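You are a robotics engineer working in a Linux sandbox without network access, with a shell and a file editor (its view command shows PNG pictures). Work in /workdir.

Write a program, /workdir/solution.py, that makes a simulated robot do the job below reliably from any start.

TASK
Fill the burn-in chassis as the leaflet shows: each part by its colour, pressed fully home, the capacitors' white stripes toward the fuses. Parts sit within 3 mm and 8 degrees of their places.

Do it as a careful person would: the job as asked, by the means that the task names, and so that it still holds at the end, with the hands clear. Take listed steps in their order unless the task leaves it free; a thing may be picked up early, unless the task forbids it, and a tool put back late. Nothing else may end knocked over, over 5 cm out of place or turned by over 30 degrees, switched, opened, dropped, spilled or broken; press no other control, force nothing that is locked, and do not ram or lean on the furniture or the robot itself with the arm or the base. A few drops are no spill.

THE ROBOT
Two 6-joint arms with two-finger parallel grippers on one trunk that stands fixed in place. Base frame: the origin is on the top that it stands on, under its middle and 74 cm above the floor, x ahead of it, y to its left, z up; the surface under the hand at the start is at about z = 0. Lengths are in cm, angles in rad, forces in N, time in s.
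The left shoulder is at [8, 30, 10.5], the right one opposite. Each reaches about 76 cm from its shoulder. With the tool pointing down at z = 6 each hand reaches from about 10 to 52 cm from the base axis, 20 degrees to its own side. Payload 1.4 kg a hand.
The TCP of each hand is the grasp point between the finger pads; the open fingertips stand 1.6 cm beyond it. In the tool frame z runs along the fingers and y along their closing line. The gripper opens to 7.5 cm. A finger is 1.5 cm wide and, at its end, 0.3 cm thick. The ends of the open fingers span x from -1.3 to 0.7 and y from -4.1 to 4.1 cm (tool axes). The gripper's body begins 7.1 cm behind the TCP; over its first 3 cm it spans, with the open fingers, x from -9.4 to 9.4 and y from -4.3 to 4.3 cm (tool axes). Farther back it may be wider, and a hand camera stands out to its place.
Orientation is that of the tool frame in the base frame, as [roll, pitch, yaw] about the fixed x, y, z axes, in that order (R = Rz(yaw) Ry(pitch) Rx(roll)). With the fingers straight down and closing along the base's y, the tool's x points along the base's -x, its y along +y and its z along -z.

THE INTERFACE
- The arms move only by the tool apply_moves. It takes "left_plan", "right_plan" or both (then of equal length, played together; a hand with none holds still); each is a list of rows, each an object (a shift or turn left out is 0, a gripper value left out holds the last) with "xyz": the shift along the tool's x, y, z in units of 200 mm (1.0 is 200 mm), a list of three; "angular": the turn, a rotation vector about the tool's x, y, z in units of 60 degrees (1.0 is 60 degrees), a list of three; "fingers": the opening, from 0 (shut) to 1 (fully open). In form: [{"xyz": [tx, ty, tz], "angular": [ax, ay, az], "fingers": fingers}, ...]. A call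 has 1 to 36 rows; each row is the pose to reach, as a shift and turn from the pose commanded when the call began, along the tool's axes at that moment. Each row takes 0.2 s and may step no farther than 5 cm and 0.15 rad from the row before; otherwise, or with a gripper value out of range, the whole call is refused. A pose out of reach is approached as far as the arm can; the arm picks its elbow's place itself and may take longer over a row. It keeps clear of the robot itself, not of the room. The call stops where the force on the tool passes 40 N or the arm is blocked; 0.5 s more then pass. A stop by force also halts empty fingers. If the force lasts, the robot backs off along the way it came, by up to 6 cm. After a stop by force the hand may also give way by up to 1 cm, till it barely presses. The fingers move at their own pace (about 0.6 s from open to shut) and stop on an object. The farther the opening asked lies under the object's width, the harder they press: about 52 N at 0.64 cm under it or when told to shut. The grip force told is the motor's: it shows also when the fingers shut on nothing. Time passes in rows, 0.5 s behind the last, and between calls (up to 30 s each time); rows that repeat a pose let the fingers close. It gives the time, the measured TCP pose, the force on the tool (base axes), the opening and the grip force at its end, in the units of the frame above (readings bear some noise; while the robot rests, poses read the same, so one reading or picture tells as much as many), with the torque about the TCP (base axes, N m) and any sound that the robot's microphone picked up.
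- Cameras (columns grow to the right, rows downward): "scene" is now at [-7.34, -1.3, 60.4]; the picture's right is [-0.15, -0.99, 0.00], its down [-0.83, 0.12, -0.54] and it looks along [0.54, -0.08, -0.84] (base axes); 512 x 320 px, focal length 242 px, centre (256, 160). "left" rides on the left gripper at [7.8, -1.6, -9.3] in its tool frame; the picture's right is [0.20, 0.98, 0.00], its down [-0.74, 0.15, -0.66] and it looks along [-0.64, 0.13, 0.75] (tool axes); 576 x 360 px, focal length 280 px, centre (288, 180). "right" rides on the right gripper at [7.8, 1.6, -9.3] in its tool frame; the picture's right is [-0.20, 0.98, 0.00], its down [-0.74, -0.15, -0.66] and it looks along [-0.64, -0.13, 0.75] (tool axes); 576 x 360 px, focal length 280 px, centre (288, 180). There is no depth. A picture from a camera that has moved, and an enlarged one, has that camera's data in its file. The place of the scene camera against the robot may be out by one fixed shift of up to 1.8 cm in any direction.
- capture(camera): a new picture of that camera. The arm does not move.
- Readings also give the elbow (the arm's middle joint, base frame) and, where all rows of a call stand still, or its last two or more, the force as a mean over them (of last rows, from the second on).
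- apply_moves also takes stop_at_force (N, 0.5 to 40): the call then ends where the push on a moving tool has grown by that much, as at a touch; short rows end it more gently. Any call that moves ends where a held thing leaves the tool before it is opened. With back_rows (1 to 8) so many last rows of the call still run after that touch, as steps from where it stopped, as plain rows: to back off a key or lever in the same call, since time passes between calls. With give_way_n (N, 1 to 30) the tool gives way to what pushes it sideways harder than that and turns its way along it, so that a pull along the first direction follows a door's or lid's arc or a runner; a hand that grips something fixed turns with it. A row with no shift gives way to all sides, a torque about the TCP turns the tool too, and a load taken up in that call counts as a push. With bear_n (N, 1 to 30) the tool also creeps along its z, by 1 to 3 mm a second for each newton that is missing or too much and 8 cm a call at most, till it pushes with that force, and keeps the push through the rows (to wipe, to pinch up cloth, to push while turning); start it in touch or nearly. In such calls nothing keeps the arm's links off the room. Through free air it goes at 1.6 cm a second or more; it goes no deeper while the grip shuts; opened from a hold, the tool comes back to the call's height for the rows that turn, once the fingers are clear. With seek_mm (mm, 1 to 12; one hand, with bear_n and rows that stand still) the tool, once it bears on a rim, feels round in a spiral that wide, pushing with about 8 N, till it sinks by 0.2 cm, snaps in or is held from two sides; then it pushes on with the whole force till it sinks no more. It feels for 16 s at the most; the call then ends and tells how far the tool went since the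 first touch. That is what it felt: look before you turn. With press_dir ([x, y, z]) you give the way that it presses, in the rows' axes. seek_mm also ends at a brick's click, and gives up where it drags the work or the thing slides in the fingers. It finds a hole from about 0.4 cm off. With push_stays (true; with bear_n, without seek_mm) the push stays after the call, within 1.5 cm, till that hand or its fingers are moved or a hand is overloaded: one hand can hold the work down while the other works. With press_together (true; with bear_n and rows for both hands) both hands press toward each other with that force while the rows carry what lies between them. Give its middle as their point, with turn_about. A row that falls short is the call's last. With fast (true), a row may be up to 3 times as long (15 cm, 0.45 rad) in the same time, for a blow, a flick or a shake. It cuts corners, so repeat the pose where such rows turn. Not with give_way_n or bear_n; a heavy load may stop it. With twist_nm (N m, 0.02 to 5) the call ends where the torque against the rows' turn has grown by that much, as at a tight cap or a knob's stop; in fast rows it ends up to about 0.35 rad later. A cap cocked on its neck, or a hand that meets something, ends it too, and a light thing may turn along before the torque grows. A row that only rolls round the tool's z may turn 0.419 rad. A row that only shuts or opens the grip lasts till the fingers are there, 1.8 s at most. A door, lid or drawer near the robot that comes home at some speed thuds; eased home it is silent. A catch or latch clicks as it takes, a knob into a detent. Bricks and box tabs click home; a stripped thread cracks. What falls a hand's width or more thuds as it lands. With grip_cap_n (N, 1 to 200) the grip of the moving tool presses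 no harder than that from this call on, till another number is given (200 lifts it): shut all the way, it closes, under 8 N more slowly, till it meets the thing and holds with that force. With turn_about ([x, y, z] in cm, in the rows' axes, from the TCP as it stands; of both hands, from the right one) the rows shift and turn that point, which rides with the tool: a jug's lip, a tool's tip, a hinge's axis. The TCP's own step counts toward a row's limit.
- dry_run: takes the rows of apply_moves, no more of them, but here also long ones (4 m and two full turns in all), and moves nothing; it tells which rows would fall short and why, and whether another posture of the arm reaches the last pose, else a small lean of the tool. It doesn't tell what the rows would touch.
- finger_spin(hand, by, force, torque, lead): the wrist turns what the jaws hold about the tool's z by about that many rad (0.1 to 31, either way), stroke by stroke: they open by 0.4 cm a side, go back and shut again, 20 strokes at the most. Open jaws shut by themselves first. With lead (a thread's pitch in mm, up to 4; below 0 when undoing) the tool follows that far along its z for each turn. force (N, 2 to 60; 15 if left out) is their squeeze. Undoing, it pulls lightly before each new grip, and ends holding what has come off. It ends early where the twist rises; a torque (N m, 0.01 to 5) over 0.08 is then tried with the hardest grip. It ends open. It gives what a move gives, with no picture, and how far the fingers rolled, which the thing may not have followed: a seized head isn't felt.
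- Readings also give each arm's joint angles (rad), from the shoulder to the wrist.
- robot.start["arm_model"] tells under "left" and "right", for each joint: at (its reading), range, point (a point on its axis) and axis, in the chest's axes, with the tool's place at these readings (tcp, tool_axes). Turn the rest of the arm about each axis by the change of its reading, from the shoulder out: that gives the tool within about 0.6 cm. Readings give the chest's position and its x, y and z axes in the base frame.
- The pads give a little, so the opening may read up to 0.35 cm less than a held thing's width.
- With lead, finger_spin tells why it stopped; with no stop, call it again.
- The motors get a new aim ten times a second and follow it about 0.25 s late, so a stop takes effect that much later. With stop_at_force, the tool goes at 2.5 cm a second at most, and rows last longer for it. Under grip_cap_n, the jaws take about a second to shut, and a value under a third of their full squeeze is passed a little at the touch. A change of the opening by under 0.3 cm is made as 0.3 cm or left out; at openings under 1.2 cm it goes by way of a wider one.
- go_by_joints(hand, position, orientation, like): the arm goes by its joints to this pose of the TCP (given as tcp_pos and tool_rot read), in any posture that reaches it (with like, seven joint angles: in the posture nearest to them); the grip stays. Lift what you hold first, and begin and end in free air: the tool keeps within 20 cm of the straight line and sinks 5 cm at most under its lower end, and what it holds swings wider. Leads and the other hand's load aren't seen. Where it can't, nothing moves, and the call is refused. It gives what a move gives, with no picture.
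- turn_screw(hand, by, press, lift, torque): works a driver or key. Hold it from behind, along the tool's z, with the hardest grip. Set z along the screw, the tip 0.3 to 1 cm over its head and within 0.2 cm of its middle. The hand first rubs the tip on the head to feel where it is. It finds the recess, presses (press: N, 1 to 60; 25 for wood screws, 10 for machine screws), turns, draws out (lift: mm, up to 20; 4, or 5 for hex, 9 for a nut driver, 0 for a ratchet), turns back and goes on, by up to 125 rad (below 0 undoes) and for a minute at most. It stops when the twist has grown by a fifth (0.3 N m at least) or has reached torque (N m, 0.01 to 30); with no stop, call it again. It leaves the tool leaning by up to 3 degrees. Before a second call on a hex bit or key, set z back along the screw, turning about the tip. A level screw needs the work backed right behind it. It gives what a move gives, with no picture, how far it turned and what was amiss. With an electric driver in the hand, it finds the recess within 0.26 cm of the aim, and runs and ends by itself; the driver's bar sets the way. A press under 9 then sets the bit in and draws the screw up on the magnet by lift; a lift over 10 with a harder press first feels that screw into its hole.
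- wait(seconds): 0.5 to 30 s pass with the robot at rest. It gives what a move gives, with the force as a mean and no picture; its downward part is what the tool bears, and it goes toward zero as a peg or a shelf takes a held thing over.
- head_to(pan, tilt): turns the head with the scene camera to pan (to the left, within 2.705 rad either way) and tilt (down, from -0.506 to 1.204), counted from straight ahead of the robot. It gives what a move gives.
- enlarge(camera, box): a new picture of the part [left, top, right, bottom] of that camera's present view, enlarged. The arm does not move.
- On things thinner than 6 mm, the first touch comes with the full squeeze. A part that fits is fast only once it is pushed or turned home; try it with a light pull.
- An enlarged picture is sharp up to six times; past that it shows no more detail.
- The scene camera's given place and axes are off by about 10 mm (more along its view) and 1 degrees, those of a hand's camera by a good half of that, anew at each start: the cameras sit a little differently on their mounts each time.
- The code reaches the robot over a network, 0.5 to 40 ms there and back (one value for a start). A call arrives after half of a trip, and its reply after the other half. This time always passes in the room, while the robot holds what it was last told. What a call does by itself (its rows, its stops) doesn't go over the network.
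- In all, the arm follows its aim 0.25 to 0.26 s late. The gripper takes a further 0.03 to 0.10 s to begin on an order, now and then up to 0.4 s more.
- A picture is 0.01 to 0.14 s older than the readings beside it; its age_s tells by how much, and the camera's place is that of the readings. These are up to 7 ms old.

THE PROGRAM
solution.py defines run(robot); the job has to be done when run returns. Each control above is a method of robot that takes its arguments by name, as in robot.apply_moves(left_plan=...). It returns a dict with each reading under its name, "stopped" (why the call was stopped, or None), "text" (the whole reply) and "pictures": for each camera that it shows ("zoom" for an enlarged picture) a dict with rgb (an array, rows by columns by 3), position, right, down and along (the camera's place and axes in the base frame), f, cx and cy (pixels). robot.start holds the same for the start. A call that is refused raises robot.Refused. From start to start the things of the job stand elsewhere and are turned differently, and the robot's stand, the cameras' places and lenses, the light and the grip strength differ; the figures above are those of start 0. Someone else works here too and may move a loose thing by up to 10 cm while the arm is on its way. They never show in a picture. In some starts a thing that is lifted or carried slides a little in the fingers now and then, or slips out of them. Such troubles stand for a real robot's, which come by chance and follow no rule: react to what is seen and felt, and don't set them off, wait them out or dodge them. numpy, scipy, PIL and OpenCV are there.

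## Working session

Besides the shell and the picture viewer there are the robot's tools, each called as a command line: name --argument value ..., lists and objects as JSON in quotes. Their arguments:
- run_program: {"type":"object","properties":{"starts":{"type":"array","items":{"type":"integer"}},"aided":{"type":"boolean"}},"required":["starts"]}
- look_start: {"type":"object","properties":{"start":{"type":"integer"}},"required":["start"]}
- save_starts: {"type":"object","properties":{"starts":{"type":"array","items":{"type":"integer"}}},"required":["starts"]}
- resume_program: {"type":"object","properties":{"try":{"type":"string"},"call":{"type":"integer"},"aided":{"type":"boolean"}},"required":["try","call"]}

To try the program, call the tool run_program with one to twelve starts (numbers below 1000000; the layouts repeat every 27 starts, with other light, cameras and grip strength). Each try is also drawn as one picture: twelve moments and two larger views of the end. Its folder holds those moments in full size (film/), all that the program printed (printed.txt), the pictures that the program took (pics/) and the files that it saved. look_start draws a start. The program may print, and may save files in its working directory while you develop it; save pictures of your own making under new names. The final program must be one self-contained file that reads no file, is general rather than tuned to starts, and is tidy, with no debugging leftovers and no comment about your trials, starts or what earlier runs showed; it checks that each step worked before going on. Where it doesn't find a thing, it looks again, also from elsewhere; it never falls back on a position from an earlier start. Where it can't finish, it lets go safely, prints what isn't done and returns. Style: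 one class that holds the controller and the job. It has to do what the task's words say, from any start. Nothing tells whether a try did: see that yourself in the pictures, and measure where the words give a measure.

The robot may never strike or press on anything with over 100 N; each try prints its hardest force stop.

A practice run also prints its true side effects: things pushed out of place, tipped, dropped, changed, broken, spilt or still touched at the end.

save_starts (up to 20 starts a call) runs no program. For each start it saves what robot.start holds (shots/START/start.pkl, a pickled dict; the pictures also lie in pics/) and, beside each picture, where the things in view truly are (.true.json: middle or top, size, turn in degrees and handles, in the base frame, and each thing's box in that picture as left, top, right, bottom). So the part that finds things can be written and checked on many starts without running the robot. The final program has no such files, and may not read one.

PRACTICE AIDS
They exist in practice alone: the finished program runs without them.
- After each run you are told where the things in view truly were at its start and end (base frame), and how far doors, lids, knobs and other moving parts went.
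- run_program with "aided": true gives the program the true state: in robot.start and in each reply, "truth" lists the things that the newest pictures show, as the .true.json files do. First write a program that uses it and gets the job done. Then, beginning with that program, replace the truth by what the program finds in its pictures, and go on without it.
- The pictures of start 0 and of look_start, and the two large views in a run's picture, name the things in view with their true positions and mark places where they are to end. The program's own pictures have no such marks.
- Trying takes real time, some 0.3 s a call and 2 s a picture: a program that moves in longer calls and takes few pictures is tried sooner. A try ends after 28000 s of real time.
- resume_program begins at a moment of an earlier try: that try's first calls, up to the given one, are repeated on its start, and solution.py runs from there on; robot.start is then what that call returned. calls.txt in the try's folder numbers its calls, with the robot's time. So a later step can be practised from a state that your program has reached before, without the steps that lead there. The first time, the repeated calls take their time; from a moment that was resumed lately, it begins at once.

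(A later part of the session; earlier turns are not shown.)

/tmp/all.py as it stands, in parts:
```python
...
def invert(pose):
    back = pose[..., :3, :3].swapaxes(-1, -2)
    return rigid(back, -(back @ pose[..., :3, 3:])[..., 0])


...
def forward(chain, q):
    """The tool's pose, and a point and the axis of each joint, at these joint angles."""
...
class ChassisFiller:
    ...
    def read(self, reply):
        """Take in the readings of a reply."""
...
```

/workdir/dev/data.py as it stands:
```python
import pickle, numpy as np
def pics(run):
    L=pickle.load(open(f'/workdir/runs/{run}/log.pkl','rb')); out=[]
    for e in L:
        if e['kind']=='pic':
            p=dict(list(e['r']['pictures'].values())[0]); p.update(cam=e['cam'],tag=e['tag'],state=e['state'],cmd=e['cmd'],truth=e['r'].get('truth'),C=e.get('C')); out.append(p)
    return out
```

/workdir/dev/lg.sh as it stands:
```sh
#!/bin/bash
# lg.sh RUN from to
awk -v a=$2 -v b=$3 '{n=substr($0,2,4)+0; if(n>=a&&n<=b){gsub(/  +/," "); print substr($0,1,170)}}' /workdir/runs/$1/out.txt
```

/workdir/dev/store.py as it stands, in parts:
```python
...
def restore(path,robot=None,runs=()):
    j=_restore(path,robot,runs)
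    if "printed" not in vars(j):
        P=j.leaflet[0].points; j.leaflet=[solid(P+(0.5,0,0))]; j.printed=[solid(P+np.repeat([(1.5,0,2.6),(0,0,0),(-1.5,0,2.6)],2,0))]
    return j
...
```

```bash
cd /workdir && cat src/60_plan.py
```

```text
    # ------------------------------------------------------------ planning

    def blindness(self, arm, tools):
        """The cost of having few sockets in the hand camera's picture at each of these poses."""
        local = carry(invert(tools @ arm.mount) @ self.chassis, SOCKET_SPOTS)
        field = 0.9 * np.array([arm.lens["cx"], arm.lens["cy"]]) / arm.lens["f"]
        return ramp((abs(local[..., :2]) < local[..., 2:] * field).all(-1).sum(-1), 6, 2) ** 2

    def seating_costs(self, arm, part, grips, socket):
        """How hard it is to seat the part with each of the grips."""
        shape, tools = part.shape, self.home(socket) @ invert(grips)
        lift = shift((KINDS[shape.name].pin + HOVER + 0.3) * EZ)
        margins = np.minimum(self.solve(arm, tools)[1], self.solve(arm, lift @ tools)[1])
        lean = np.arccos(grips[:, 2, 2].clip(-1, 1))
        costs = np.full(len(grips), NEVER)
        fine = np.flatnonzero((margins > 0.02) & (lean < 0.85))
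        if len(fine):
            grips, tools, bodies = grips[fine], tools[fine], self.things(part)
            room = finger_room(shape, grips, tools, bodies, opened=0.35)
            bulk = distance(bodies, carry(tools, bulk_points([arm.side]))).min(-1)
            tips = carry(invert(grips), [TIP * EZ, (TIP - 1) * EZ - 0.4 * EX])
            slant = np.arccos(np.sum(unit(grips[:, :3, 3] - arm.mount[:3, 3]) * grips[:, :3, 2], 1))
            hidden = hidden_share(self.fittings(part), (tools @ arm.mount)[:, :3, 3],
                                  carry(self.home(socket), drum(1.2, (0, shape.half[2]), 4)) + 0.6 * EZ)
            costs[fine] = (ramp(slant, 0.7, 0.25) ** 2 + 0.6 * lean[fine] ** 2 + self.blindness(arm, lift @ tools)
                           + 2 * ramp(margins[fine], 0.15, 0.04) ** 2 + 2.5 * hidden
                           + 1.5 * ramp(room, 0.6, 0.15) ** 3 + 0.5 * ramp(bulk, 2, 0.7)
                           + ramp(length(tips[..., :2].mean(1)), 0.4, 1.4) + grip_costs(shape, grips)
                           + NEVER * ((room < 0.1) | (bulk < 0.7) | (slant < 0.22)))
        return costs

    def plan_press(self, arm, socket):
        """The best pose in which the shut fingertips stand on the part in the socket, and their lowest point."""
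        part = self.placed[socket]
        yaw, lean = grid(spread(np.pi, 0.25), np.linspace(-0.6, 0.6, 9)).T
        spins = np.r_[[self.tool(arm)[:3, :3]], about(EZ, yaw) @ about(EY, lean) @ DOWN]
        points = np.outer(np.interp(spins[:, 2, 0], (-0.1, 0.1), FINGER[0, 2:0:-1]), EX) + TIP * EZ
        tools = rigid(spins, self.home(socket)[:3, 3] + part.shape.half[2] * EZ) @ shift(-points)
        raised = shift((KINDS[part.shape.name].pin + 0.4) * EZ) @ tools
        angles, margins = self.solve(arm, np.array([tools, raised]))
        room = self.headroom(arm, angles[0], self.things(part) + self.frame(arm), 0)
        alike = abs(spins[:, :2, 0] @ unit(part.view.pose[:2, 2]))  # as the side that it was last seen from
        costs = (3 * (1 + spins[:, 2, 2]) + 0.4 * length(angles[1] - arm.angles) + self.blindness(arm, raised)
                 + ramp(margins.min(0), 0.15, 0.02) ** 2 + ramp(room, 1.2, 0.3) ** 2
                 + min(part.tries, 1) * (2 * alike ** 2 + 0.3 * self.rng.random(len(tools)))
                 + NEVER * ((margins.min(0) < 0.02) | (room < 0.3)))
        best = costs.argmin()
        return Record(cost=costs[best], arm=arm, grip=invert(tools[best]) @ self.home(socket), point=points[best],
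                      raised=angles[1, best])

    def meeting_merits(self, arm, grip, meetings):
        """How well the arm, with this grip, holds the part at each of the poses and backs off from it."""
        tools = meetings @ invert(grip)
        angles, margins = self.solve(arm, tools)
        fine = (margins > 0) & (carry(tools, OUTPOSTS)[..., 2].min(-1) > 7.5)
        merits = np.full(len(tools), -1, np.float32)
        if fine.any():
            backed = self.solve(arm, tools[fine] @ shift(-BACK_OFF * EZ))[1]
            merits[fine] = np.min([margins[fine], backed + 0.05, 1.45 - angles[fine, 2]], 0).clip(max=0.3)
        return merits

    def passing_costs(self, arm, shape, grips):
        """The cost of passing the part from this arm, at each of the grips, to each grip of the other."""
        table = self.passing_table(shape)
        room = hand_room(shape, grips, table.grips)
        reach = np.zeros(room.shape)
        for i, grip in enumerate(grips):
            merits = self.meeting_merits(arm, grip, self.meetings)
            clear, useful = np.flatnonzero(room[i] > 0.15), merits > 0.05
            both = np.minimum(table.merits[self.other(arm).name][clear][:, useful], merits[useful])
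            reach[i, clear] = both.max(1, initial=0)
        return (1 + 1.5 * ramp(room, 0.7, 0.15) ** 2 + 0.8 * ramp(reach, 0.3, 0.08) ** 2
                + 0.5 * grip_costs(shape, table.grips) + NEVER * (reach < 0.08))

    def passing_table(self, shape):
        """The grips for passing a kind of part, and what it costs to go from one to the next."""
        if shape.name not in self.tables:
            grips = passing_grips(shape)
            merits = {arm.name: np.array([self.meeting_merits(arm, grip, self.meetings) for grip in grips])
                      for arm in self.arms}
            table = self.tables[shape.name] = Record(grips=grips, merits=merits)
            table.costs = {arm.name: self.passing_costs(arm, shape, grips) for arm in self.arms}
        return self.tables[shape.name]

    def direct_costs(self, arm, part, grips, socket):
        return np.array([self.seating_costs(arm, part, grips @ twin, socket) for twin in twins(part.shape)])

    def indirect_costs(self, arm, part, grips, socket):
        """The cost of getting the part home by way of each grip of the other hand."""
        table = self.passing_table(part.shape)
        left = direct = {each.name: self.direct_costs(each, part, table.grips, socket).min(0) for each in self.arms}
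        for _ in range(2):
            onward = {each.name: (table.costs[each.name] + left[self.other(each).name]).min(1) for each in self.arms}
            left = {name: np.minimum(direct[name], onward[name]) for name in direct}
        return self.passing_costs(arm, part.shape, grips) + left[self.other(arm).name]

    def visits(self, part):
        return sum(length(place - part.pose[:3, 3]) < 1.5 for place in self.visited)

    def approach_costs(self, arm, part, angles):
        """The cost of being at each of these angles to look at a loose part, with the other arm parked."""
        eyes = (self.tool(arm, angles) @ arm.mount)[:, :3, 3]
        hidden = hidden_share(self.things(part), eyes, carry(part.pose, corners((0, 0, 0), 0.6 * part.shape.half)))
        room = self.room_among(arm, angles, self.parked(self.other(arm)), 4)
        return 2 * ramp(hidden, 0.2, 0.8) + NEVER * (room < 3)

    def pick_options(self, arm, part):
        """The best ways for the arm to take hold of a loose part, with the slack of the open fingers."""
        shape, loose = part.shape, self.loose_bodies(part)
        walls = self.furniture() + self.fittings() + self.frame(arm)
        grips = pick_grips(shape)
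        grips = grips[(part.pose @ invert(grips))[:, 2, 2] < -0.35]
        tools = part.pose @ invert(grips)
        angles, margins = self.solve(arm, np.array([tools, tools @ shift(-4.5 * EZ), shift(2 * EZ) @ tools]))
        keep = np.flatnonzero(margins.min(0) > 0.03)
        keep = keep[finger_room(shape, grips[keep], tools[keep], GROUND, 0.4) > -0.03]
        if not len(keep):
            return None
        grips, tools, angles, margins = grips[keep], tools[keep], angles[:, keep], margins.min(0)[keep]
        slacks, risks = np.array([0.3, 0.5, 0.8]), []
        for slack in slacks:
            room = np.minimum(finger_room(shape, grips, tools, walls, slack), slack)
            crowd = finger_room(shape, grips, tools, loose, slack)
            grounded = finger_room(shape, grips, tools, GROUND, slack, 0.25) < -0.06
            risks.append(1.5 * ramp(room, 0.7, 0) ** 2 + 6 * np.maximum(-room, 0) + NEVER * (room < -0.3)
                         + 2 * ramp(crowd, 0.4, -0.6) ** 2 + grounded)
        bulk = distance(GROUND + walls + loose, carry(tools, bulk_points([arm.side]))).min(-1)
        folded = np.minimum(own_room(arm.chain, angles[0]), own_room(arm.chain, angles[1]))
        slacks, risks = slacks[np.argmin(risks, 0)], np.min(risks, 0) + grip_costs(shape, grips)
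        costs = (risks + 0.6 * (1 + tools[:, 2, 2]) + 0.5 * ramp(margins, 0.15, 0.03) ** 2
                 + 0.6 * abs(tools[:, 2, 1]) + 0.5 * ramp(bulk, 2, 0.5) + NEVER * ((bulk < 0.5) | (folded < 0.5))
                 + self.approach_costs(arm, part, angles[1]))
        chosen = []
        for i in np.argsort(costs)[:np.sum(costs < NEVER)]:
            if len(chosen) < 36 and all(abs(gap(tools[i], tools[chosen])) @ (1, 1, 0.2, 3, 3, 3) > 0.6):
                chosen.append(i)
        return chosen and Record(grips=grips[chosen], slacks=slacks[chosen], costs=costs[chosen], risks=risks[chosen])

    def plan_pick(self, arms, parts, socket, near=None):
        """The cheapest way to get one of the parts into the socket, starting near a pose if given."""
        best = Record(cost=NEVER)
        for arm, part in product(arms, parts):
            options = self.pick_options(arm, part)
            if not options:
                continue
            tools, tight = part.pose @ invert(options.grips), options.risks > TIGHT
            costs = options.costs + 3 * tight + self.visits(part) * self.rng.normal(0.7, 0.1, len(tools))
            if near is not None:
                costs = costs + 0.4 * ramp(length(gap(near, tools)[:, 3:]), 0.1, 0.7)
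            onward = self.direct_costs(arm, part, options.grips, socket).min(0)
            if costs.min() + 1 < min(best.cost, (costs + onward).min()):
                onward = np.minimum(onward, self.indirect_costs(arm, part, options.grips, socket).min(1))
                onward = onward.clip(max=RELAYING)
            i = np.argmin(costs + onward)
            if costs[i] + onward[i] < best.cost:
                opening = grip_widths(part.shape, options.grips[i]) + 2 * options.slacks[i]
                best = Record(cost=costs[i] + onward[i], step=self.pick, arm=arm, part=part, socket=socket,
                              tool=tools[i], grip=options.grips[i], opening=opening, tight=tight[i])
        return best if best.cost < NEVER else None

    def remoteness(self, arm, places):
        """How far each place on the table is outside the range in which the arm works well, from 0 to 1."""
        radius = length((carry(invert(arm.base), places) - arm.chain.points[0])[:, :2])
        return ramp(radius, 42, 54) + ramp(radius, 25, 15)

    def push_options(self, part):
        """The best few shifts that slide a loose part into the open, and their costs."""
        bodies = self.furniture() + self.fittings() + self.loose_bodies(part)
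        points = carry(part.pose, np.r_[part.shape.probes, part.shape.tips])
        heading, reach = grid(spread(np.pi, 0.1), (2, 3.5, 5, 7, 9, 11.5, 14)).T
        ways = about(EZ, heading)[..., 0] * reach[:, None]
        tracks, ends = points + ways[:, None, None] * np.linspace(0, 1, 12)[:, None, None], part.pose[:3, 3] + ways
        room, ground = distance(bodies, tracks, 1.5), distance(GROUND, tracks, 1.5)
        scraping = np.max([min(each[0, 0].min(), 0) - each.min((1, 2)) for each in (room, ground)], 0)
        brink = abs((abs(ends[:, :2] - BOARD.centre) - BOARD.half).max(1))
        rolling = length(np.cross(unit(ways), part.pose[:3, 2])) * (part.shape.name == "capacitor")
        askew = abs(np.sin(2 * (heading - np.arctan2(part.pose[1, 2], part.pose[0, 2]))))
        costs = (2.5 * ramp(room[:, -1].min(1), 1.4, 0) + 5 * ramp(room[:, -1], 1.4, 0).mean(1) + 0.06 * reach
                 + 4 * np.maximum(scraping, 0) + rolling ** 2 + 0.4 * ramp(askew, 0.2, 1) + 0.8 * ramp(brink, 3.5, 1.5)
                 + 6 * np.min([self.remoteness(arm, ends) for arm in self.arms], 0)
                 + NEVER * ((scraping > 0.25) | (room[0, 0].min() < -0.4) | (points[:, 2].min() > 1.5)))
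        best = np.argsort(costs)[:min(np.sum(costs < NEVER), 60)]
        return zip(ways[best], costs[best])

    def push_stroke(self, arm, part, way, forked):
        """The best way for the arm to push a part so far, with its fingertips shut or, more steadily, apart."""
        points = np.concatenate([body.points for body in part_bodies(part)])
        opening = forked * max(0.4 * np.ptp(points @ np.cross(EZ, unit(way))), 1.2)
        yaw, lean = grid(np.arange(0, 24, 12 if forked else 1) * np.pi / 12, (-0.5, -0.25, 0, 0.25, 0.5)).T
        behind = ((points - part.pose[:3, 3]) @ unit(way)).min() - 1.1
        start = (part.pose[:3, 3] + behind * unit(way)) * (1, 1, 0) + (points[:, 2].min() + 0.55) * EZ
        tools = rigid(about(EZ, yaw + np.arctan2(way[1], way[0])) @ about(EY, lean) @ DOWN, start) @ shift(-TIP * EZ)
        stops = np.r_[[5 * EZ], np.linspace(0, way + 0.6 * unit(way), 2 + int(length(way) / 2.5))]
        angles, margins = self.solve(arm, shift(stops)[:, None] @ tools)
        room = self.headroom(arm, np.concatenate(angles[1:]), self.things(part) + self.frame(arm), opening)
        room = np.minimum(room.reshape(-1, len(tools)).min(0),
                          distance(part_bodies(part), carry(tools, finger_points(opening))).min(1))
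        costs = (lean ** 2 + 2 * ramp(room, 0.45, 0) ** 2 + self.approach_costs(arm, part, angles[0])
                 + (not forked) * 0.15 * length(way) + self.visits(part) * self.rng.normal(0.7, 0.2, len(tools))
                 + NEVER * ((margins.min(0) < 0.05) | (room < 0.05) | (abs(angles[0] - angles[-1]).max(1) > 1)))
        return Record(cost=costs.min(), step=self.push, arm=arm, part=part, tool=tools[costs.argmin()],
                      way=stops[-1], opening=opening)

    def plan_push(self, arms, parts):
        """The best way to push one of the parts into the open."""
        best = Record(cost=NEVER)
        for part in parts:
            for (way, cost), arm, forked in product(self.push_options(part), arms, (True, False)):
                if cost + (not forked) * 0.15 * length(way) < best.cost:
                    plan = self.push_stroke(arm, part, way, forked)
                    plan.cost += cost
                    best = plan if plan.cost < best.cost else best
        return best if best.cost < NEVER else None

    def plan_rest(self, arm):
        """The pose of the tool that lays its part on the kit board, in the open and as flat as the grip allows."""
        part, bodies = arm.held, self.obstacles(arm)[len(GROUND):]
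        places = np.r_[BOARD.centre, BOARD_TOP] + self.rng.uniform(-1, 1, (6000, 3)) * np.r_[np.subtract(BOARD.half, 3), 0]
        places = places[distance(bodies, places + EZ) > 2.5]
        yaw, lean = self.rng.uniform((-np.pi, -1), (np.pi, 1), (len(places), 2)).T
        spins = about(EZ, yaw) @ about(EY, lean) @ DOWN
        points = np.concatenate([finger_points(arm.width), OUTPOSTS] + [body.points for body in part_bodies(part)])
        tools = rigid(spins, places - spins @ part.pose[:3, 3] * (1, 1, 0))
        tools[:, 2, 3] += 0.1 - (spins[:, 2] @ points.T).min(1)
        angles, margins = self.solve(arm, np.array([tools, shift(3 * EZ) @ tools]))
        poses = tools @ part.pose
        rolling = abs(poses[:, 1, 2]) * (part.shape.name == "capacitor")  # toward the board's near edge
        room = self.headroom(arm, angles[0], bodies, arm.width + 1)
        costs = (2 * poses[:, 2, 3] + 0.03 * length(places) + 3 * ramp(room, 3, 0.8) ** 2 + rolling
                 + 3 * self.remoteness(arm, places) + NEVER * ((margins.min(0) < 0.05) | (room < 0.8)))
        if costs.min() >= NEVER:
            raise RuntimeError("there is no free place for the part")
        return tools[costs.argmin()]

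    def arms_apart(self, arm, angles, others):
        """How far each arm's links stay from the other arm, at each pair of this arm's angles and the other's."""
        limbs, hands = [], []
        for each, q in ((arm, angles), (self.other(arm), others)):
            limbs.append(carry(each.base, limb_points(each.chain, q + each.offsets).reshape(len(q), -1, 3)))
            hands.append(carry(self.tool(each, q), OUTPOSTS))
        pairs = (limbs[0], limbs[1], 2 * LIMB), (limbs[0], hands[1], LIMB), (limbs[1], hands[0], LIMB)
        return np.min([length(a[:, None] - b[:, :, None]).min((1, 2)) - radius for a, b, radius in pairs], 0)

    def plan_meeting(self, giver, costs):
        """Where the hands meet for the cheapest pass: the giver's angles and the taker's grip."""
        taker, part = self.other(giver), giver.held
        table, bodies = self.passing_table(part.shape), self.things() + self.frame(giver)
        own = self.meeting_merits(giver, part.pose, self.meetings)

        def score(meetings):
            holding = self.solve(giver, meetings @ invert(part.pose))[0]
            room = [self.headroom(giver, holding, bodies, 4)]
            for back in (0, 7):
                taking = self.solve(taker, meetings @ invert(grip) @ shift(-back * EZ))[0]
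                room += [self.headroom(taker, taking, bodies, 4), self.arms_apart(giver, holding, taking) - 0.7]
            merits = np.min([self.meeting_merits(giver, part.pose, meetings), self.meeting_merits(taker, grip, meetings),
                             0.06 * (np.min(room, 0) - 1)], 0)
            return merits + (merits > 0.06) * (1 - 0.01 * meetings[:, 2, 3] - 0.02 * length(holding - giver.angles))

        for i in np.argsort(costs)[:min(np.sum(costs < NEVER), 12)]:
            grip, merits = table.grips[i], np.minimum(own, table.merits[taker.name][i])
            seeds = self.meetings[np.argsort(-merits)[:min(np.sum(merits > 0), 100)]]
            best = climb(score, seeds, np.repeat((3, 0.25), 3), 6, self.rng)[:1]
            if score(best)[0] > 0.06:
                return self.solve(giver, best[0] @ invert(part.pose))[0], grip
        raise RuntimeError("the hands cannot meet")
```

```bash
cd /workdir && cat > /tmp/q.py <<'E'
exec(open('/workdir/dev/lib.py').read())
def rad(chain,q):
    pose,points,axes=forward(chain,q)
    w=(pose@invert(chain.tool))[...,:3,:3]@chain.wrist+(pose@invert(chain.tool))[...,:3,3]
    out=np.cross(axes[...,1,:],axes[...,0,:])
    return np.sum((w-points[...,0,:])*out,-1),np.sum((points[...,4,:]-points[...,0,:])*out,-1),np.sum((points[...,3,:]-points[...,0,:])*out,-1),np.sum((points[...,2,:]-points[...,0,:])*out,-1),w[2]
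for r in sorted(glob.glob('/workdir/runs/045_*')):
    j=restore(r.split('/')[-1]+'/end.pkl')
    print(r[-3:],[np.array([rad(a.chain,s[0])[0] for s in a.sightings]).round(0) for a in j.arms])
j=restore('045_start134/end.pkl'); a=j.arms[1]
print(np.array([rad(a.chain,s[0]) for s in a.sightings]), a.chain.points, a.chain.wrist)
E
python3 /tmp/q.py; dev/lg.sh 045_start128 895 915
```

```text
108 [array([35., 44., 31., 36., 35., 23., 45.]), array([26., 34., 22., 36., 19., 27., 28.])]
109 [array([29., 47., 43., 32., 38., 44., 41.]), array([26., 13., 32., 12., 16., 30., 24.])]
110 [array([34., 41., 31., 36., 30., 26., 45.]), array([26., 39., 23., 13., 24., 39., 25.])]
116 [array([34., 49., 40., 41., 46., 40., 42.]), array([21., 16., 34., 22., 13., 31., 36.])]
120 [array([37., 38., 46., 45., 27., 32., 50.]), array([28., 21., 11., 25., 31., 22., 31.])]
126 [array([33., 46., 34., 45., 35., 36., 41.]), array([27., 15., 36., 24., 17., 20., 33.])]
127 [array([36., 42., 23., 37., 26., 46., 41.]), array([19., 17., 16., 30., 30., 18., 33.])]
128 [array([35., 45., 28., 24., 42., 35., 21.]), array([25., 40., 14., 14., 42., 24.,  9.])]
129 [array([37., 46., 34., 40., 45., 23., 30.]), array([30., 16., 17., 12., 27., 26., 39.])]
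130 [array([31., 46., 31., 46., 41., 44., 41.]), array([24., 20., 37., 27., 16., 28., 12.])]
132 [array([38., 29., 46., 44., 39., 35., 48.]), array([30., 17., 14., 30., 27., 38., 17.])]
134 [array([34., 45., 34., 25., 34., 45., 40.]), array([25., 27., 10.])]
[[ 24.84  28.4   21.64  -3.59  29.75]
 [ 26.79  30.73  27.12   2.48  24.1 ]
 [  9.83  11.89   3.52 -21.39  22.84]] [[  6.02 -30.     6.4 ]
 [  8.02 -29.98  10.49]
 [ 19.57 -29.89  34.23]
 [ 44.72 -29.69  36.14]
 [ 48.51 -29.66  28.66]
 [ 44.49 -29.7   25.21]] [ 44.56 -29.7   28.74]
[ 902 1460.5] survey 7
[ 902 1460.5] PUSH right orange [12.65 1.24 2.44] [ 1.11 -3.95 0. ] cost 8.99 open 0.0
[ 904 1475.6] located brown capacitor [12.32 1.05 3.02] [ 0.66 -0.23 -0.72] m 0.23 err [ 6.21 0.25 -3.09]
[ 907 1485.8] ** Setback: the fingers did not get behind the part
[ 908 1487.2] !! apply_moves None ["right hand out of reach, approached as far as the arm can: row 1 (row 1: the arm can't take that pose from this posture; short by 0.0 
[ 910 1488.7] ** Setback: the arm fell short
```

```bash
cd /workdir && grep -v "pins\|press (\|  F \| err \[.*\]$" runs/045_start128/out.txt | cut -c1-190 | sed 's/  */ /g' | head -150
```

```text
[ 30 9.7] survey 13
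[ 73 108.7] prepared [('blu', 'fus', '1.38'), ('blu', 'fus', '1.28'), ('yel', 'fus', '1.45'), ('yel', 'fus', '1.42'), ('red', 'lin', '0.95'), ('bro', 'cap', '0.70'), ('blu', 'cap', '0.80')
[ 73 108.7] PICK C1 right blue [ 11.43 -31.12 2.15] cost 2.37 lean 120 roll 105 at [-0.77 0. 1.54] tilt 32 open 4.1
[ 83 130.4] closed right w 2.37 lean 104 roll -90 at [-1.03 0. 1.54] miss [ 0.17 -0.16 -0.13]
[ 85 132.3] held lean 106 roll -92 at [-0.89 0.01 1.3 ] score 0.85 share 1.00 shown 0.88 moved 0.37
[ 85 132.3] PASS right cost 2.33
[ 85 132.3] meeting [ 0.73 -0.8 1.02 -1.02 -0.2 -0.24] lean 18 roll -90 at [0.61 0. 2.32] room 0.37
[ 87 137.3] held lean 115 roll -91 at [-0.72 0.01 1.55] score 0.74 share 1.00 shown 0.92 moved 0.66
[ 89 141.9] offered [-0.01 0.2 -0.11 -0.89 0.49 0.07]
[ 95 149.7] closed left w 2.33 lean 18 roll -90 at [0.78 0. 2.28] miss [-0.18 0.01 0.07]
[ 99 153.7] held lean 18 roll 105 at [ 0.81 -0.01 2.32] score 0.71 share 0.99 shown 0.94 moved 2.49
[ 100 159.7] PASS left cost 2.37
[ 100 159.7] meeting [-1.01 -0.65 0.87 -1.33 0.35 0.47] lean -90 roll 120 at [0.89 0. 1.1 ] room 0.81
[ 103 166.8] held lean 18 roll 105 at [0.78 0. 2.35] score 0.64 share 0.96 shown 0.82 moved 0.06
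[ 105 170.9] offered [-0.13 -0.15 -0.05 -0.01 0.71 0.17]
[ 111 178.7] closed right w 2.41 lean -90 roll 120 at [0.9 0. 1.11] miss [-0.01 -0.08 0.01]
[ 115 182.8] held lean -92 roll 119 at [1.01 0.03 1.07] score 0.77 share 0.97 shown 0.94 moved 0.19
[ 116 187.1] PASS right cost 1.72
[ 116 187.1] meeting [ 0.16 -0.79 1.03 -0.64 -0.54 1.72] lean 0 roll-150 at [0. 0. 1.87] room 0.64
[ 118 189.8] held lean -92 roll 118 at [1.02 0.02 1.07] score 0.80 share 1.00 shown 0.94 moved 0.03
[ 120 193.4] offered [ 0.15 0.16 -0.09 0.39 -0.25 -0.75]
[ 125 200.2] closed left w 2.37 lean -0 roll-150 at [-0.09 0. 1.79] miss [-0.08 -0.08 0.09]
[ 129 204.1] held lean 1 roll-149 at [-0.03 0. 1.84] score 0.50 share 0.92 shown 0.82 moved 0.14
[ 130 208.4] SEAT C1 left lean 1 roll-149 at [-0.03 0. 1.84]
[ 133 215.3] held lean 1 roll-150 at [-0.02 0. 1.83] score 0.67 share 1.00 shown 0.93 moved 0.02
[ 156 240.2] PRESS C1
[ 167 253.5] PICK C2 right brown [ 8.86 -18.9 4.85] cost 0.04 lean 0 roll -60 at [0. 0. 1.3] tilt 2 open 4.1
[ 177 273.6] closed right w 2.41 lean -0 roll -45 at [0. 0. 1.25] miss [-0.03 0.08 0.06]
[ 179 275.6] held lean -0 roll -47 at [0.39 0. 1.04] score 0.48 share 0.99 shown 0.75 moved 0.48
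[ 179 275.6] SEAT C2 right lean -0 roll -47 at [0.39 0. 1.04]
[ 181 279.9] align right [(0.3,), (0.8, 378, 0.9)] [0.99 0.25 0.34] [([37.5, -6.0, 2.5], -90.0)]
[ 182 279.9] held lean 0 roll -47 at [0.37 0. 1.07] score 0.24 share 0.99 shown 0.43 moved 0.04
[ 185 282.5] align right [(0.3, 308, 0.9)] [1.22 0.59 0.08] [([37.5, -6.0, 2.5], -90.0)]
[ 234 330.3] !! apply_moves stopped in row 5 (right hand): the force on the tool passed its limit at 40 N (the readings are from after the stop); the commanded pose is now the measured on
[ 236 331.8] ** Setback: stopped in row 5 (right hand): the force on the tool passed its limit at 40 N (the readings are from after the stop); the commanded pose is now the measured one
[ 238 334.3] !! apply_moves stopped in row 5 (right hand): the force on the tool passed its limit at 40 N (the readings are from after the stop); the commanded pose is now the measured on
[ 240 335.8] ** Setback: stopped in row 5 (right hand): the force on the tool passed its limit at 40 N (the readings are from after the stop); the commanded pose is now the measured one
[ 242 341.6] align scene [(0.3, 489, 0.82)] [ 1.21 0.87 -1.47] [([38.7, -5.1, 2.5], -92.0)]
[ 247 341.6] survey 11
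[ 247 341.6] PRESS C2
[ 258 358.2] PICK C3 right brown [ 6.29 22.44 2.84] cost 1.37 lean 45 roll 75 at [0. 0. 1.45] tilt 28 open 4.1
[ 271 389.1] closed right w 2.33 lean 120 roll 76 at [0.14 0. 1.4 ] miss [-0.1 -0.09 -0.02]
[ 273 391.1] held lean 121 roll 72 at [0.22 0.02 1.32] score 0.69 share 0.99 shown 0.72 moved 0.17
[ 273 391.1] PASS right cost 2.72
[ 273 391.1] meeting [ 0.26 -0.63 0.8 -0.47 -0.88 -0.86] lean 36 roll -30 at [1.16 0. 2.04] room 0.43
[ 275 396.0] held lean 121 roll 72 at [0.2 0.02 1.33] score 0.69 share 0.93 shown 0.79 moved 0.03
[ 277 400.3] offered [ 0.08 0.1 -0.07 -0.01 1.43 -1.29]
[ 282 406.9] closed left w 2.37 lean 36 roll -30 at [1.07 0. 2.05] miss [0.08 0.02 0.03]
[ 286 410.7] held lean 32 roll -32 at [ 1.17 -0. 1.82] score 0.60 share 0.89 shown 0.73 moved 0.43
[ 287 416.2] SEAT C3 left lean 32 roll -32 at [ 1.17 -0. 1.82]
[ 290 420.9] held lean 33 roll -32 at [1.12 0. 1.95] score 0.28 share 0.80 shown 0.48 moved 0.18
[ 324 455.7] PRESS C3
[ 335 469.2] PICK C4 left blue [11.36 9.68 2.13] cost 3.58 lean -75 roll -90 at [0.86 0. 0.87] tilt 17 open 4.1
[ 344 481.7] closed left w 2.33 lean 106 roll 150 at [0.84 0. 1.42] miss [-0.24 -0.3 -0.28]
[ 346 483.7] held lean 107 roll-150 at [0.59 0.01 1.51] score 0.23 share 0.92 shown 0.61 moved 1.35
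[ 346 483.7] PASS left cost 4.66
[ 346 483.7] meeting [-0.8 -0.31 0.46 -0.76 0.07 -1.74] lean 150 roll -60 at [-0.98 0. 2.16] room 0.36
[ 348 488.1] held lean -74 roll -65 at [ 0.57 -0. 1.54] score 0.71 share 0.99 shown 0.88 moved 4.65
[ 348 488.1] ** Setback: the part has slid in the fingers
[ 350 490.7] held lean -74 roll -65 at [ 0.56 -0. 1.56] score 0.64 share 1.00 shown 0.88 moved 0.03
[ 350 490.7] PASS left cost 2.33
[ 350 490.7] meeting [-0.67 -0.05 0.32 -0.2 0.62 -1.57] lean 0 roll 30 at [0. 0. 2.42] room 0.38
[ 352 493.8] held lean -74 roll -65 at [ 0.56 -0. 1.57] score 0.76 share 1.00 shown 0.93 moved 0.01
[ 355 502.9] offered [ 0.31 0.1 0.14 -1.21 0.23 -0.86]
[ 361 510.8] closed right w 2.37 lean -0 roll 30 at [-0.09 0. 2.39] miss [0.03 0.09 0.04]
[ 365 514.9] held lean 0 roll 31 at [-0.27 -0.02 2.35] score 0.52 share 0.97 shown 0.89 moved 0.21
[ 366 518.8] SEAT C4 right lean 0 roll 31 at [-0.27 -0.02 2.35]
[ 368 524.5] align right [(0.3,), (0.8, 268, 0.96)] [ 2.06 1.12 -1.1 ] [([38.7, -5.2, 2.5], -92.0)]
[ 369 524.5] held lean 1 roll 31 at [-0.26 -0.02 2.34] score 0.49 share 0.92 shown 0.86 moved 0.02
[ 402 552.0] align right [(0.3, 278, 0.99)] [ 2.31 1.19 -1.85] [([38.7, -5.2, 2.5], -92.0)]
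[ 424 576.8] PRESS C4
[ 426 579.0] align right [(0.3, 246, 0.98)] [ 2.02 1.07 -1.33] [([38.7, -5.2, 2.5], -92.0)]
[ 435 590.6] PICK K1 left orange [13.17 23.02 2.16] cost 2.23 lean -75 roll 90 at [0.65 0. 1.43] tilt 14 open 3.2
[ 446 611.5] closed left w 2.74 lean -75 roll 0 at [0.46 0. 0.89] miss [ 0.15 -0.08 0.37]
[ 448 613.5] held lean -75 roll 0 at [ 0.52 -0.01 0.77] score 0.28 share 0.70 shown 0.61 moved 0.15
[ 448 613.5] PASS left cost 1.99
[ 448 613.5] meeting [ 0.07 -0.11 0.47 -0.27 0.76 -1.21] lean 18 roll -90 at [0.46 0. 1.88] room 0.32
[ 451 620.5] held lean -76 roll 0 at [ 0.55 -0.01 0.75] score 1.02 share 0.97 shown 0.92 moved 0.05
[ 453 627.4] offered [ 0.21 -0.19 0.21 0.09 -0.34 0.06]
[ 459 635.5] closed right w 2.52 lean 18 roll -90 at [0.37 0. 1.76] miss [0.01 0.05 0.07]
[ 463 639.4] held lean 17 roll -89 at [ 0.44 -0.01 1.83] score 0.94 share 0.99 shown 0.91 moved 0.12
[ 464 643.7] SEAT K1 right lean 17 roll -89 at [ 0.44 -0.01 1.83]
[ 466 648.7] align right [(0.3, 186, 0.96)] [ 1.62 1.24 -1.6 ] [([38.7, -5.2, 2.5], -92.0)]
[ 467 648.7] held lean 18 roll 90 at [0.45 0.01 1.79] score 0.92 share 1.00 shown 0.88 moved 0.07
[ 470 651.2] align right [(0.3, 209, 0.99)] [ 1.32 0.99 -1.59] [([38.7, -5.2, 2.5], -92.0)]
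[ 514 695.0] PRESS K1
[ 525 708.3] PICK K2 right orange [13.49 -9.21 2.01] cost 1.89 lean 120 roll 180 at [-0.58 0. 1.94] tilt 28 open 4.4
[ 535 722.8] closed right w 2.70 lean 121 roll-180 at [-0.43 0. 1.94] miss [-0.19 0.05 -0.14]
[ 537 724.7] held lean 119 roll-179 at [-0.44 -0.02 2.02] score 0.53 share 0.94 shown 0.72 moved 0.17
[ 537 724.7] PASS right cost 1.36
[ 537 724.7] meeting [ 0.93 -1.01 1.08 -1. -0.36 0.02] lean 18 roll 90 at [0.46 0. 1.88] room 0.52
[ 539 729.1] held lean 118 roll-180 at [-0.44 -0.01 2.01] score 0.72 share 0.94 shown 0.83 moved 0.04
[ 541 733.0] offered [-0.19 0.02 -0.15 -0.61 0.15 0.27]
[ 547 741.0] closed left w 2.52 lean 18 roll 90 at [0.46 0. 1.9 ] miss [-0.02 0.06 -0.03]
[ 551 744.9] held lean 19 roll 90 at [ 0.52 -0. 1.98] score 0.87 share 1.00 shown 0.87 moved 0.13
[ 552 750.4] SEAT K2 left lean 19 roll 90 at [ 0.52 -0. 1.98]
[ 554 755.8] align left [(0.3, 194, 0.97)] [ 1.24 0.68 -1.38] [([38.7, -5.2, 2.5], -92.0)]
[ 555 755.8] held lean 20 roll -90 at [ 0.53 -0.02 1.94] score 0.26 share 0.70 shown 0.64 moved 0.08
[ 578 780.6] PRESS K2
[ 589 793.5] PICK K3 right orange [12.96 2.21 2.09] cost 3.31 lean -45 roll 180 at [-0.48 0. 1.93] tilt 43 open 3.8
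[ 601 814.9] ** Setback: the fingers did not close on the part
[ 601 814.9] miss [ 0.11 0.1 0.22 0.12 -0.08 0.34] w 0.00 F [ 2.1 -0.2 -2.2]
[ 613 828.3] survey 7
[ 613 828.3] PICK K3 right orange [13.97 2.27 2.16] cost 4.42 lean -60 roll 0 at [-0.58 0. 1.79] tilt 30 open 3.8
[ 616 837.0] ** Setback: a part is no longer where it was
[ 625 845.1] survey 7
[ 625 845.1] PICK K3 right orange [12.23 3.73 2.55] cost 2.94 lean 120 roll -90 at [-0.58 0. 1.94] tilt 33 open 3.2
[ 627 852.6] ** Setback: the part does not lie as it seemed to
[ 634 859.8] survey 7
[ 634 859.8] PUSH left orange [13.83 4.49 2.15] [-0.51 -4.07 0. ] cost 6.74 open 0.0
[ 650 891.0] survey 7
[ 650 891.0] PUSH right orange [12.46 1.8 2.08] [1.19 2.31 0. ] cost 7.10 open 0.0
[ 665 924.5] survey 7
[ 665 924.5] PUSH right orange [12.5 2.46 2.08] [0.95 2.42 0. ] cost 8.02 open 0.0
[ 680 958.0] survey 7
[ 680 958.0] PUSH left orange [12.41 4.45 2.07] [ 0.42 -5.58 0. ] cost 7.94 open 0.0
[ 695 993.0] survey 7
[ 695 993.0] PUSH right orange [12.9 3.09 2.12] [-0.06 2.6 0. ] cost 8.82 open 1.6
[ 711 1030.3] survey 7
[ 711 1030.3] PUSH left orange [12.68 3.28 2.02] [ 0.71 -4.04 0. ] cost 8.81 open 0.0
[ 727 1071.1] survey 7
[ 727 1071.1] PUSH right orange [12.58 0.82 2.57] [ 1.11 -3.95 0. ] cost 6.17 open 0.0
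[ 742 1104.3] survey 7
[ 742 1104.3] PUSH left orange [12.5 1.88 2.13] [ 1.11 -3.95 0. ] cost 8.58 open 0.0
[ 757 1135.4] survey 7
[ 757 1135.4] PICK K3 right orange [12.89 0.7 2.24] cost 6.41 lean 105 roll 0 at [-0.65 0. 1.77] tilt 16 open 3.4
[ 759 1144.3] ** Setback: the part does not lie as it seemed to
[ 768 1153.8] survey 7
[ 768 1153.8] PUSH right orange [14.63 0.96 2.17] [-1.52 2.11 0. ] cost 7.17 open 0.0
[ 782 1190.5] survey 7
[ 782 1190.5] PUSH right orange [12.79 2.52 2.12] [0.95 2.42 0. ] cost 9.64 open 0.0
[ 797 1228.8] survey 7
[ 797 1228.8] PUSH right orange [12.82 3.31 2.22] [1.41 2.18 0. ] cost 9.90 open 0.0
[ 814 1266.3] survey 7
[ 814 1266.3] PUSH left orange [12.91 5.8 1.99] [ 0.45 -2.56 0. ] cost 7.20 open 0.0
[ 829 1292.8] survey 7
[ 829 1292.8] PUSH right orange [12.69 3.17 2.17] [0.95 2.42 0. ] cost 9.84 open 0.0
[ 844 1331.4] survey 7
[ 844 1331.4] PUSH left orange [12.7 3.79 2.65] [ 0.45 -2.56 0. ] cost 10.05 open 0.0
[ 859 1364.9] survey 7
[ 859 1364.9] PUSH right orange [12.8 0.85 2.62] [ 0.7 -2.5 0. ] cost 7.32 open 0.0
[ 875 1409.3] survey 7
[ 875 1409.3] PICK K3 left orange [12.74 9.67 2.28] cost 4.15 lean 75 roll 0 at [0.65 0. 1.77] tilt 13 open 3.4
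[ 879 1421.7] ** Setback: the part does not lie as it seemed to
[ 887 1428.9] survey 7
[ 887 1428.9] PUSH left orange [12.94 9.77 2.28] [ 0.72 -9.57 0. ] cost 7.13 open 1.8
[ 902 1460.5] survey 7
[ 902 1460.5] PUSH right orange [12.65 1.24 2.44] [ 1.11 -3.95 0. ] cost 8.99 open 0.0
[ 907 1485.8] ** Setback: the fingers did not get behind the part
[ 908 1487.2] !! apply_moves None ["right hand out of reach, approached as far as the arm can: row 1 (row 1: the arm can't take that pose from this posture; short by 0.0 cm and 0.087 rad"]
```

```bash
cd /workdir && cat dev/sm.py dev/lg.sh dev/t44.py; dev/lg.sh 045_start128 205 262
```

```text
# summary of traced runs: python3 dev/sm.py 031
import sys,glob,re,collections
for d in sorted(glob.glob(f'/workdir/runs/{sys.argv[1]}*'),key=lambda d:int(d.split('start')[1])):
    L=open(d+'/out.txt').read().split('\n'); c=collections.Counter(w for l in L for w in ('PICK','PUSH','PASS','SEAT','PRESS','DONE','PUT','look_closer') if '] '+w in l)
    print('==',d.split('/')[-1],' '.join(f'{k[:4]}{v}' for k,v in c.items()),' '.join(L[-2].split())[:40]); E=collections.defaultdict(list)
    for l in L:
        n=l[1:5].strip(); t=' '.join(l[14:].split())
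        m=re.search(r'DONE \w+ err \[(.*)\]',l)
        if '**' in l or '!!' in l or 'HALT' in l or not l.startswith('[') and l or (m and max(abs(float(x)) for x in m.group(1).split()[2:])>.11):
            t=t.replace('** Setback: ','').replace('apply_moves ','')
            E[t[:100] if not l.startswith('[') or m else re.sub(r'[\d.]+ N','N',t)[:60]].append(n+''.join('('+x+')' for x in re.findall(r'([\d.]+) N',t)[:1]*('!!' in t)))
    for t,n in E.items(): print('  ',t,':',' '.join(n[:10]),'+%d'%(len(n)-10) if len(n)>10 else '')
#!/bin/bash
# lg.sh RUN from to
awk -v a=$2 -v b=$3 '{n=substr($0,2,4)+0; if(n>=a&&n<=b){gsub(/  +/," "); print substr($0,1,170)}}' /workdir/runs/$1/out.txt
exec(open('/workdir/dev/lib.py').read())
# montage of pictures at calls: run n1 n2 ...
run=sys.argv[1]; I=_index(run); ims=[]
for n in sys.argv[2:]:
    k=min(I,key=lambda m:abs(m-int(n))); im=cv2.resize(cv2.imread(I[k]),(576,360)); cv2.putText(im,str(k),(5,25),0,.8,(255,0,255),2); ims.append(im)
while len(ims)%3: ims.append(ims[0]*0)
cv2.imwrite('/tmp/a.png',np.vstack([np.hstack(ims[i:i+3]) for i in range(0,len(ims),3)]))
[ 206 300.1] press (16,)
[ 207 302.0] F [ 0.1 -0.3 15.5]
[ 209 303.0] pins [ 1.94 0.05 0.4 0. -0.44 -0.05] grip [ 0.36 -0. 1.08] err [1.29 0.61 0.04]
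[ 211 305.1] press (26,)
[ 212 307.1] F [-2.3 -0.6 23.8]
[ 214 308.2] pins [ 1.96 -0.21 0.31 -0.05 -0.38 0.02] grip [ 0.36 -0. 1.08] err [1.29 0.58 0.03]
[ 217 310.4] pins [ 1.11 -1.02 0.5 -0.07 -0.33 0.03] grip [ 0.36 -0. 1.07] err [ 1.31 0.6 -0.05]
[ 220 312.6] pins [ 0.41 1.77 1.14 0.6 -0.16 0.18] grip [ 0.37 -0. 1.07] err [1.34 0.65 0.01]
[ 223 314.8] pins [ 0.36 -0.23 4.26 0.57 -0.57 1.65] grip [ 0.37 -0. 1.07] err [1.32 0.65 0.03]
[ 224 317.2] press (16,)
[ 225 319.1] F [-5. -2.7 10.3]
[ 227 320.1] pins [-0.32 0.47 -6.02 -0.14 0.64 1.45] grip [ 0.38 -0. 1.06] err [ 1.31 0.65 -0. ]
[ 227 320.1] press (21, 27, 33)
[ 230 326.0] F [ 1. 1.3 31. ]
[ 234 330.3] !! apply_moves stopped in row 5 (right hand): the force on the tool passed its limit at 40 N (the readings are from after the stop); the commanded pose is no
[ 236 331.8] ** Setback: stopped in row 5 (right hand): the force on the tool passed its limit at 40 N (the readings are from after the stop); the commanded pose is now t
[ 238 334.3] !! apply_moves stopped in row 5 (right hand): the force on the tool passed its limit at 40 N (the readings are from after the stop); the commanded pose is no
[ 240 335.8] ** Setback: stopped in row 5 (right hand): the force on the tool passed its limit at 40 N (the readings are from after the stop); the commanded pose is now t
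[ 242 341.6] align scene [(0.3, 489, 0.82)] [ 1.21 0.87 -1.47] [([38.7, -5.1, 2.5], -92.0)]
[ 247 341.6] survey 11
[ 247 341.6] PRESS C2
[ 249 346.5] proud 0.36 lean 4.8 left tilt 26 err [-0.06 -0.07 -0.16]
[ 253 351.3] press (np.float64(22.0), np.float64(36.0))
[ 255 355.2] F [-2.7 1.6 37.7]
[ 258 358.2] proud 0.22 lean 3.3 left tilt 26 err [ 0.14 0.13 -0.16]
[ 258 358.2] DONE C2 err [ 0.14 0.13 -0.16]
[ 258 358.2] PICK C3 right brown [ 6.29 22.44 2.84] cost 1.37 lean 45 roll 75 at [0. 0. 1.45] tilt 28 open 4.1
[ 261 370.8] located brown capacitor [ 6.39 22.63 2.67] [ 0.9 -0.43 0.12] m 0.70 err [0.58 0.05 0.32]
```

```bash
cd /workdir && python3 dev/t44.py 045_start128 181 227 242 590 634 665 742 904 920; dev/lg.sh 045_start128 589 700 | grep -v "^.*survey"; dev/lg.sh 045_start128 908 960
```

```text
[ 589 793.5] proud 0.06 lean 0.6 left tilt 18 err [ 0.1 -0.12 -0.05]
[ 589 793.5] DONE K2 err [ 0.1 -0.12 -0.05]
[ 589 793.5] PICK K3 right orange [12.96 2.21 2.09] cost 3.31 lean -45 roll 180 at [-0.48 0. 1.93] tilt 43 open 3.8
[ 593 805.5] located orange relay [13.97 2.27 2.16] [-0.21 0.98 0. ] m 1.00 err [1.05 0. 0.06]
[ 601 814.9] ** Setback: the fingers did not close on the part
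[ 601 814.9] miss [ 0.11 0.1 0.22 0.12 -0.08 0.34] w 0.00 F [ 2.1 -0.2 -2.2]
[ 613 828.3] PICK K3 right orange [13.97 2.27 2.16] cost 4.42 lean -60 roll 0 at [-0.58 0. 1.79] tilt 30 open 3.8
[ 616 837.0] ** Setback: a part is no longer where it was
[ 625 845.1] PICK K3 right orange [12.23 3.73 2.55] cost 2.94 lean 120 roll -90 at [-0.58 0. 1.94] tilt 33 open 3.2
[ 627 852.6] located orange relay [13.83 4.49 2.15] [-0.71 0.7 -0. ] m 0.82 err [1.23 0.37 0.05]
[ 627 852.6] ** Setback: the part does not lie as it seemed to
[ 634 859.8] PUSH left orange [13.83 4.49 2.15] [-0.51 -4.07 0. ] cost 6.74 open 0.0
[ 636 868.0] located orange relay [13.01 4.15 2.21] [-0.72 0.69 -0.02] m 0.84 err [0.41 0.03 0.1 ]
[ 650 891.0] PUSH right orange [12.46 1.8 2.08] [1.19 2.31 0. ] cost 7.10 open 0.0
[ 652 904.2] located orange relay [13.74 1.72 2.06] [-0.7 0.71 0.03] m 0.74 err [ 1.35 0.01 -0.02]
[ 665 924.5] PUSH right orange [12.5 2.46 2.08] [0.95 2.42 0. ] cost 8.02 open 0.0
[ 667 938.1] located orange relay [13.5 2.65 1.99] [-0.7 0.72 -0. ] m 0.90 err [ 1.12 0.24 -0.11]
[ 680 958.0] PUSH left orange [12.41 4.45 2.07] [ 0.42 -5.58 0. ] cost 7.94 open 0.0
[ 682 969.9] located orange relay [12.51 4.47 2.23] [-0.62 0.79 0.04] m 0.92 err [0.17 0. 0.15]
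[ 695 993.0] PUSH right orange [12.9 3.09 2.12] [-0.06 2.6 0. ] cost 8.82 open 1.6
[ 698 1009.4] located orange relay [14.69 3.58 2.17] [-0.52 0.85 -0.01] m 0.68 err [1.81 0.45 0.07]
[ 908 1487.2] !! apply_moves None ["right hand out of reach, approached as far as the arm can: row 1 (row 1: the arm can't take that pose from this posture; short by 0.0 
[ 910 1488.7] ** Setback: the arm fell short
[ 918 1494.6] survey 7
[ 918 1494.6] PICK K3 right orange [12.66 1.29 2.95] cost 8.08 lean 45 roll -90 at [-0.48 0. 1.12] tilt 9 open 4.2
[ 920 1502.0] ** Setback: a part is no longer where it was
[ 928 1508.7] survey 7
[ 928 1508.7] PICK K3 right orange [12.99 1.28 2.72] cost 10.30 lean 60 roll 0 at [0.58 0. 1.64] tilt 18 open 4.4
[ 930 1516.6] located orange relay [13.95 1.25 2.31] [ 0.98 -0.03 0.2 ] m 0.47 err [2.09 0.04 0.32]
[ 938 1526.0] closed right w 2.74 lean -90 roll-180 at [-0.91 0. 1.28] miss [ 0.22 -0.1 0.28]
[ 940 1527.9] held lean -90 roll 180 at [-1.18 -0. 1.54] score 0.07 share 0.54 shown 0.64 moved 0.38
[ 940 1527.9] err [2.78 0.57 0.03]
[ 940 1527.9] PASS right cost 3.50
[ 940 1527.9] meeting [ 1.02 -0.91 1.12 -1.41 -0.05 -0.31] lean 150 roll 180 at [-0.75 0. 1.75] room 0.28
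[ 942 1532.4] held lean -88 roll-180 at [-1.19 -0.01 1.49] score 0.54 share 0.78 shown 0.76 moved 0.13
[ 942 1532.4] err [0.31 0.79 1.21]
[ 944 1536.9] offered [-0.09 0.25 -0.18 -0.3 0.47 0.07]
[ 950 1544.7] closed left w 2.74 lean 150 roll 180 at [-0.45 0. 1.64] miss [-0.33 0.07 0.1 ]
[ 954 1548.5] held lean -23 roll 180 at [-0.39 -0.01 2.01] score 0.88 share 0.97 shown 0.94 moved 4.35
[ 954 1548.5] err [-0.05 0.09 0.04]
[ 955 1554.3] PASS left cost 2.81
[ 955 1554.3] meeting [-1.14 -0.73 0.91 -1.07 -0.21 1.5 ] lean -90 roll -90 at [0.68 0. 1.1 ] room 0.53
[ 958 1562.8] held lean -23 roll 180 at [-0.44 0.01 2.06] score 0.73 share 0.97 shown 0.81 moved 0.09
[ 958 1562.8] err [ 0.1 -0.13 0.12]
[ 960 1567.3] offered [-0.14 -0.1 0.03 0.76 -0.3 0.46]
```

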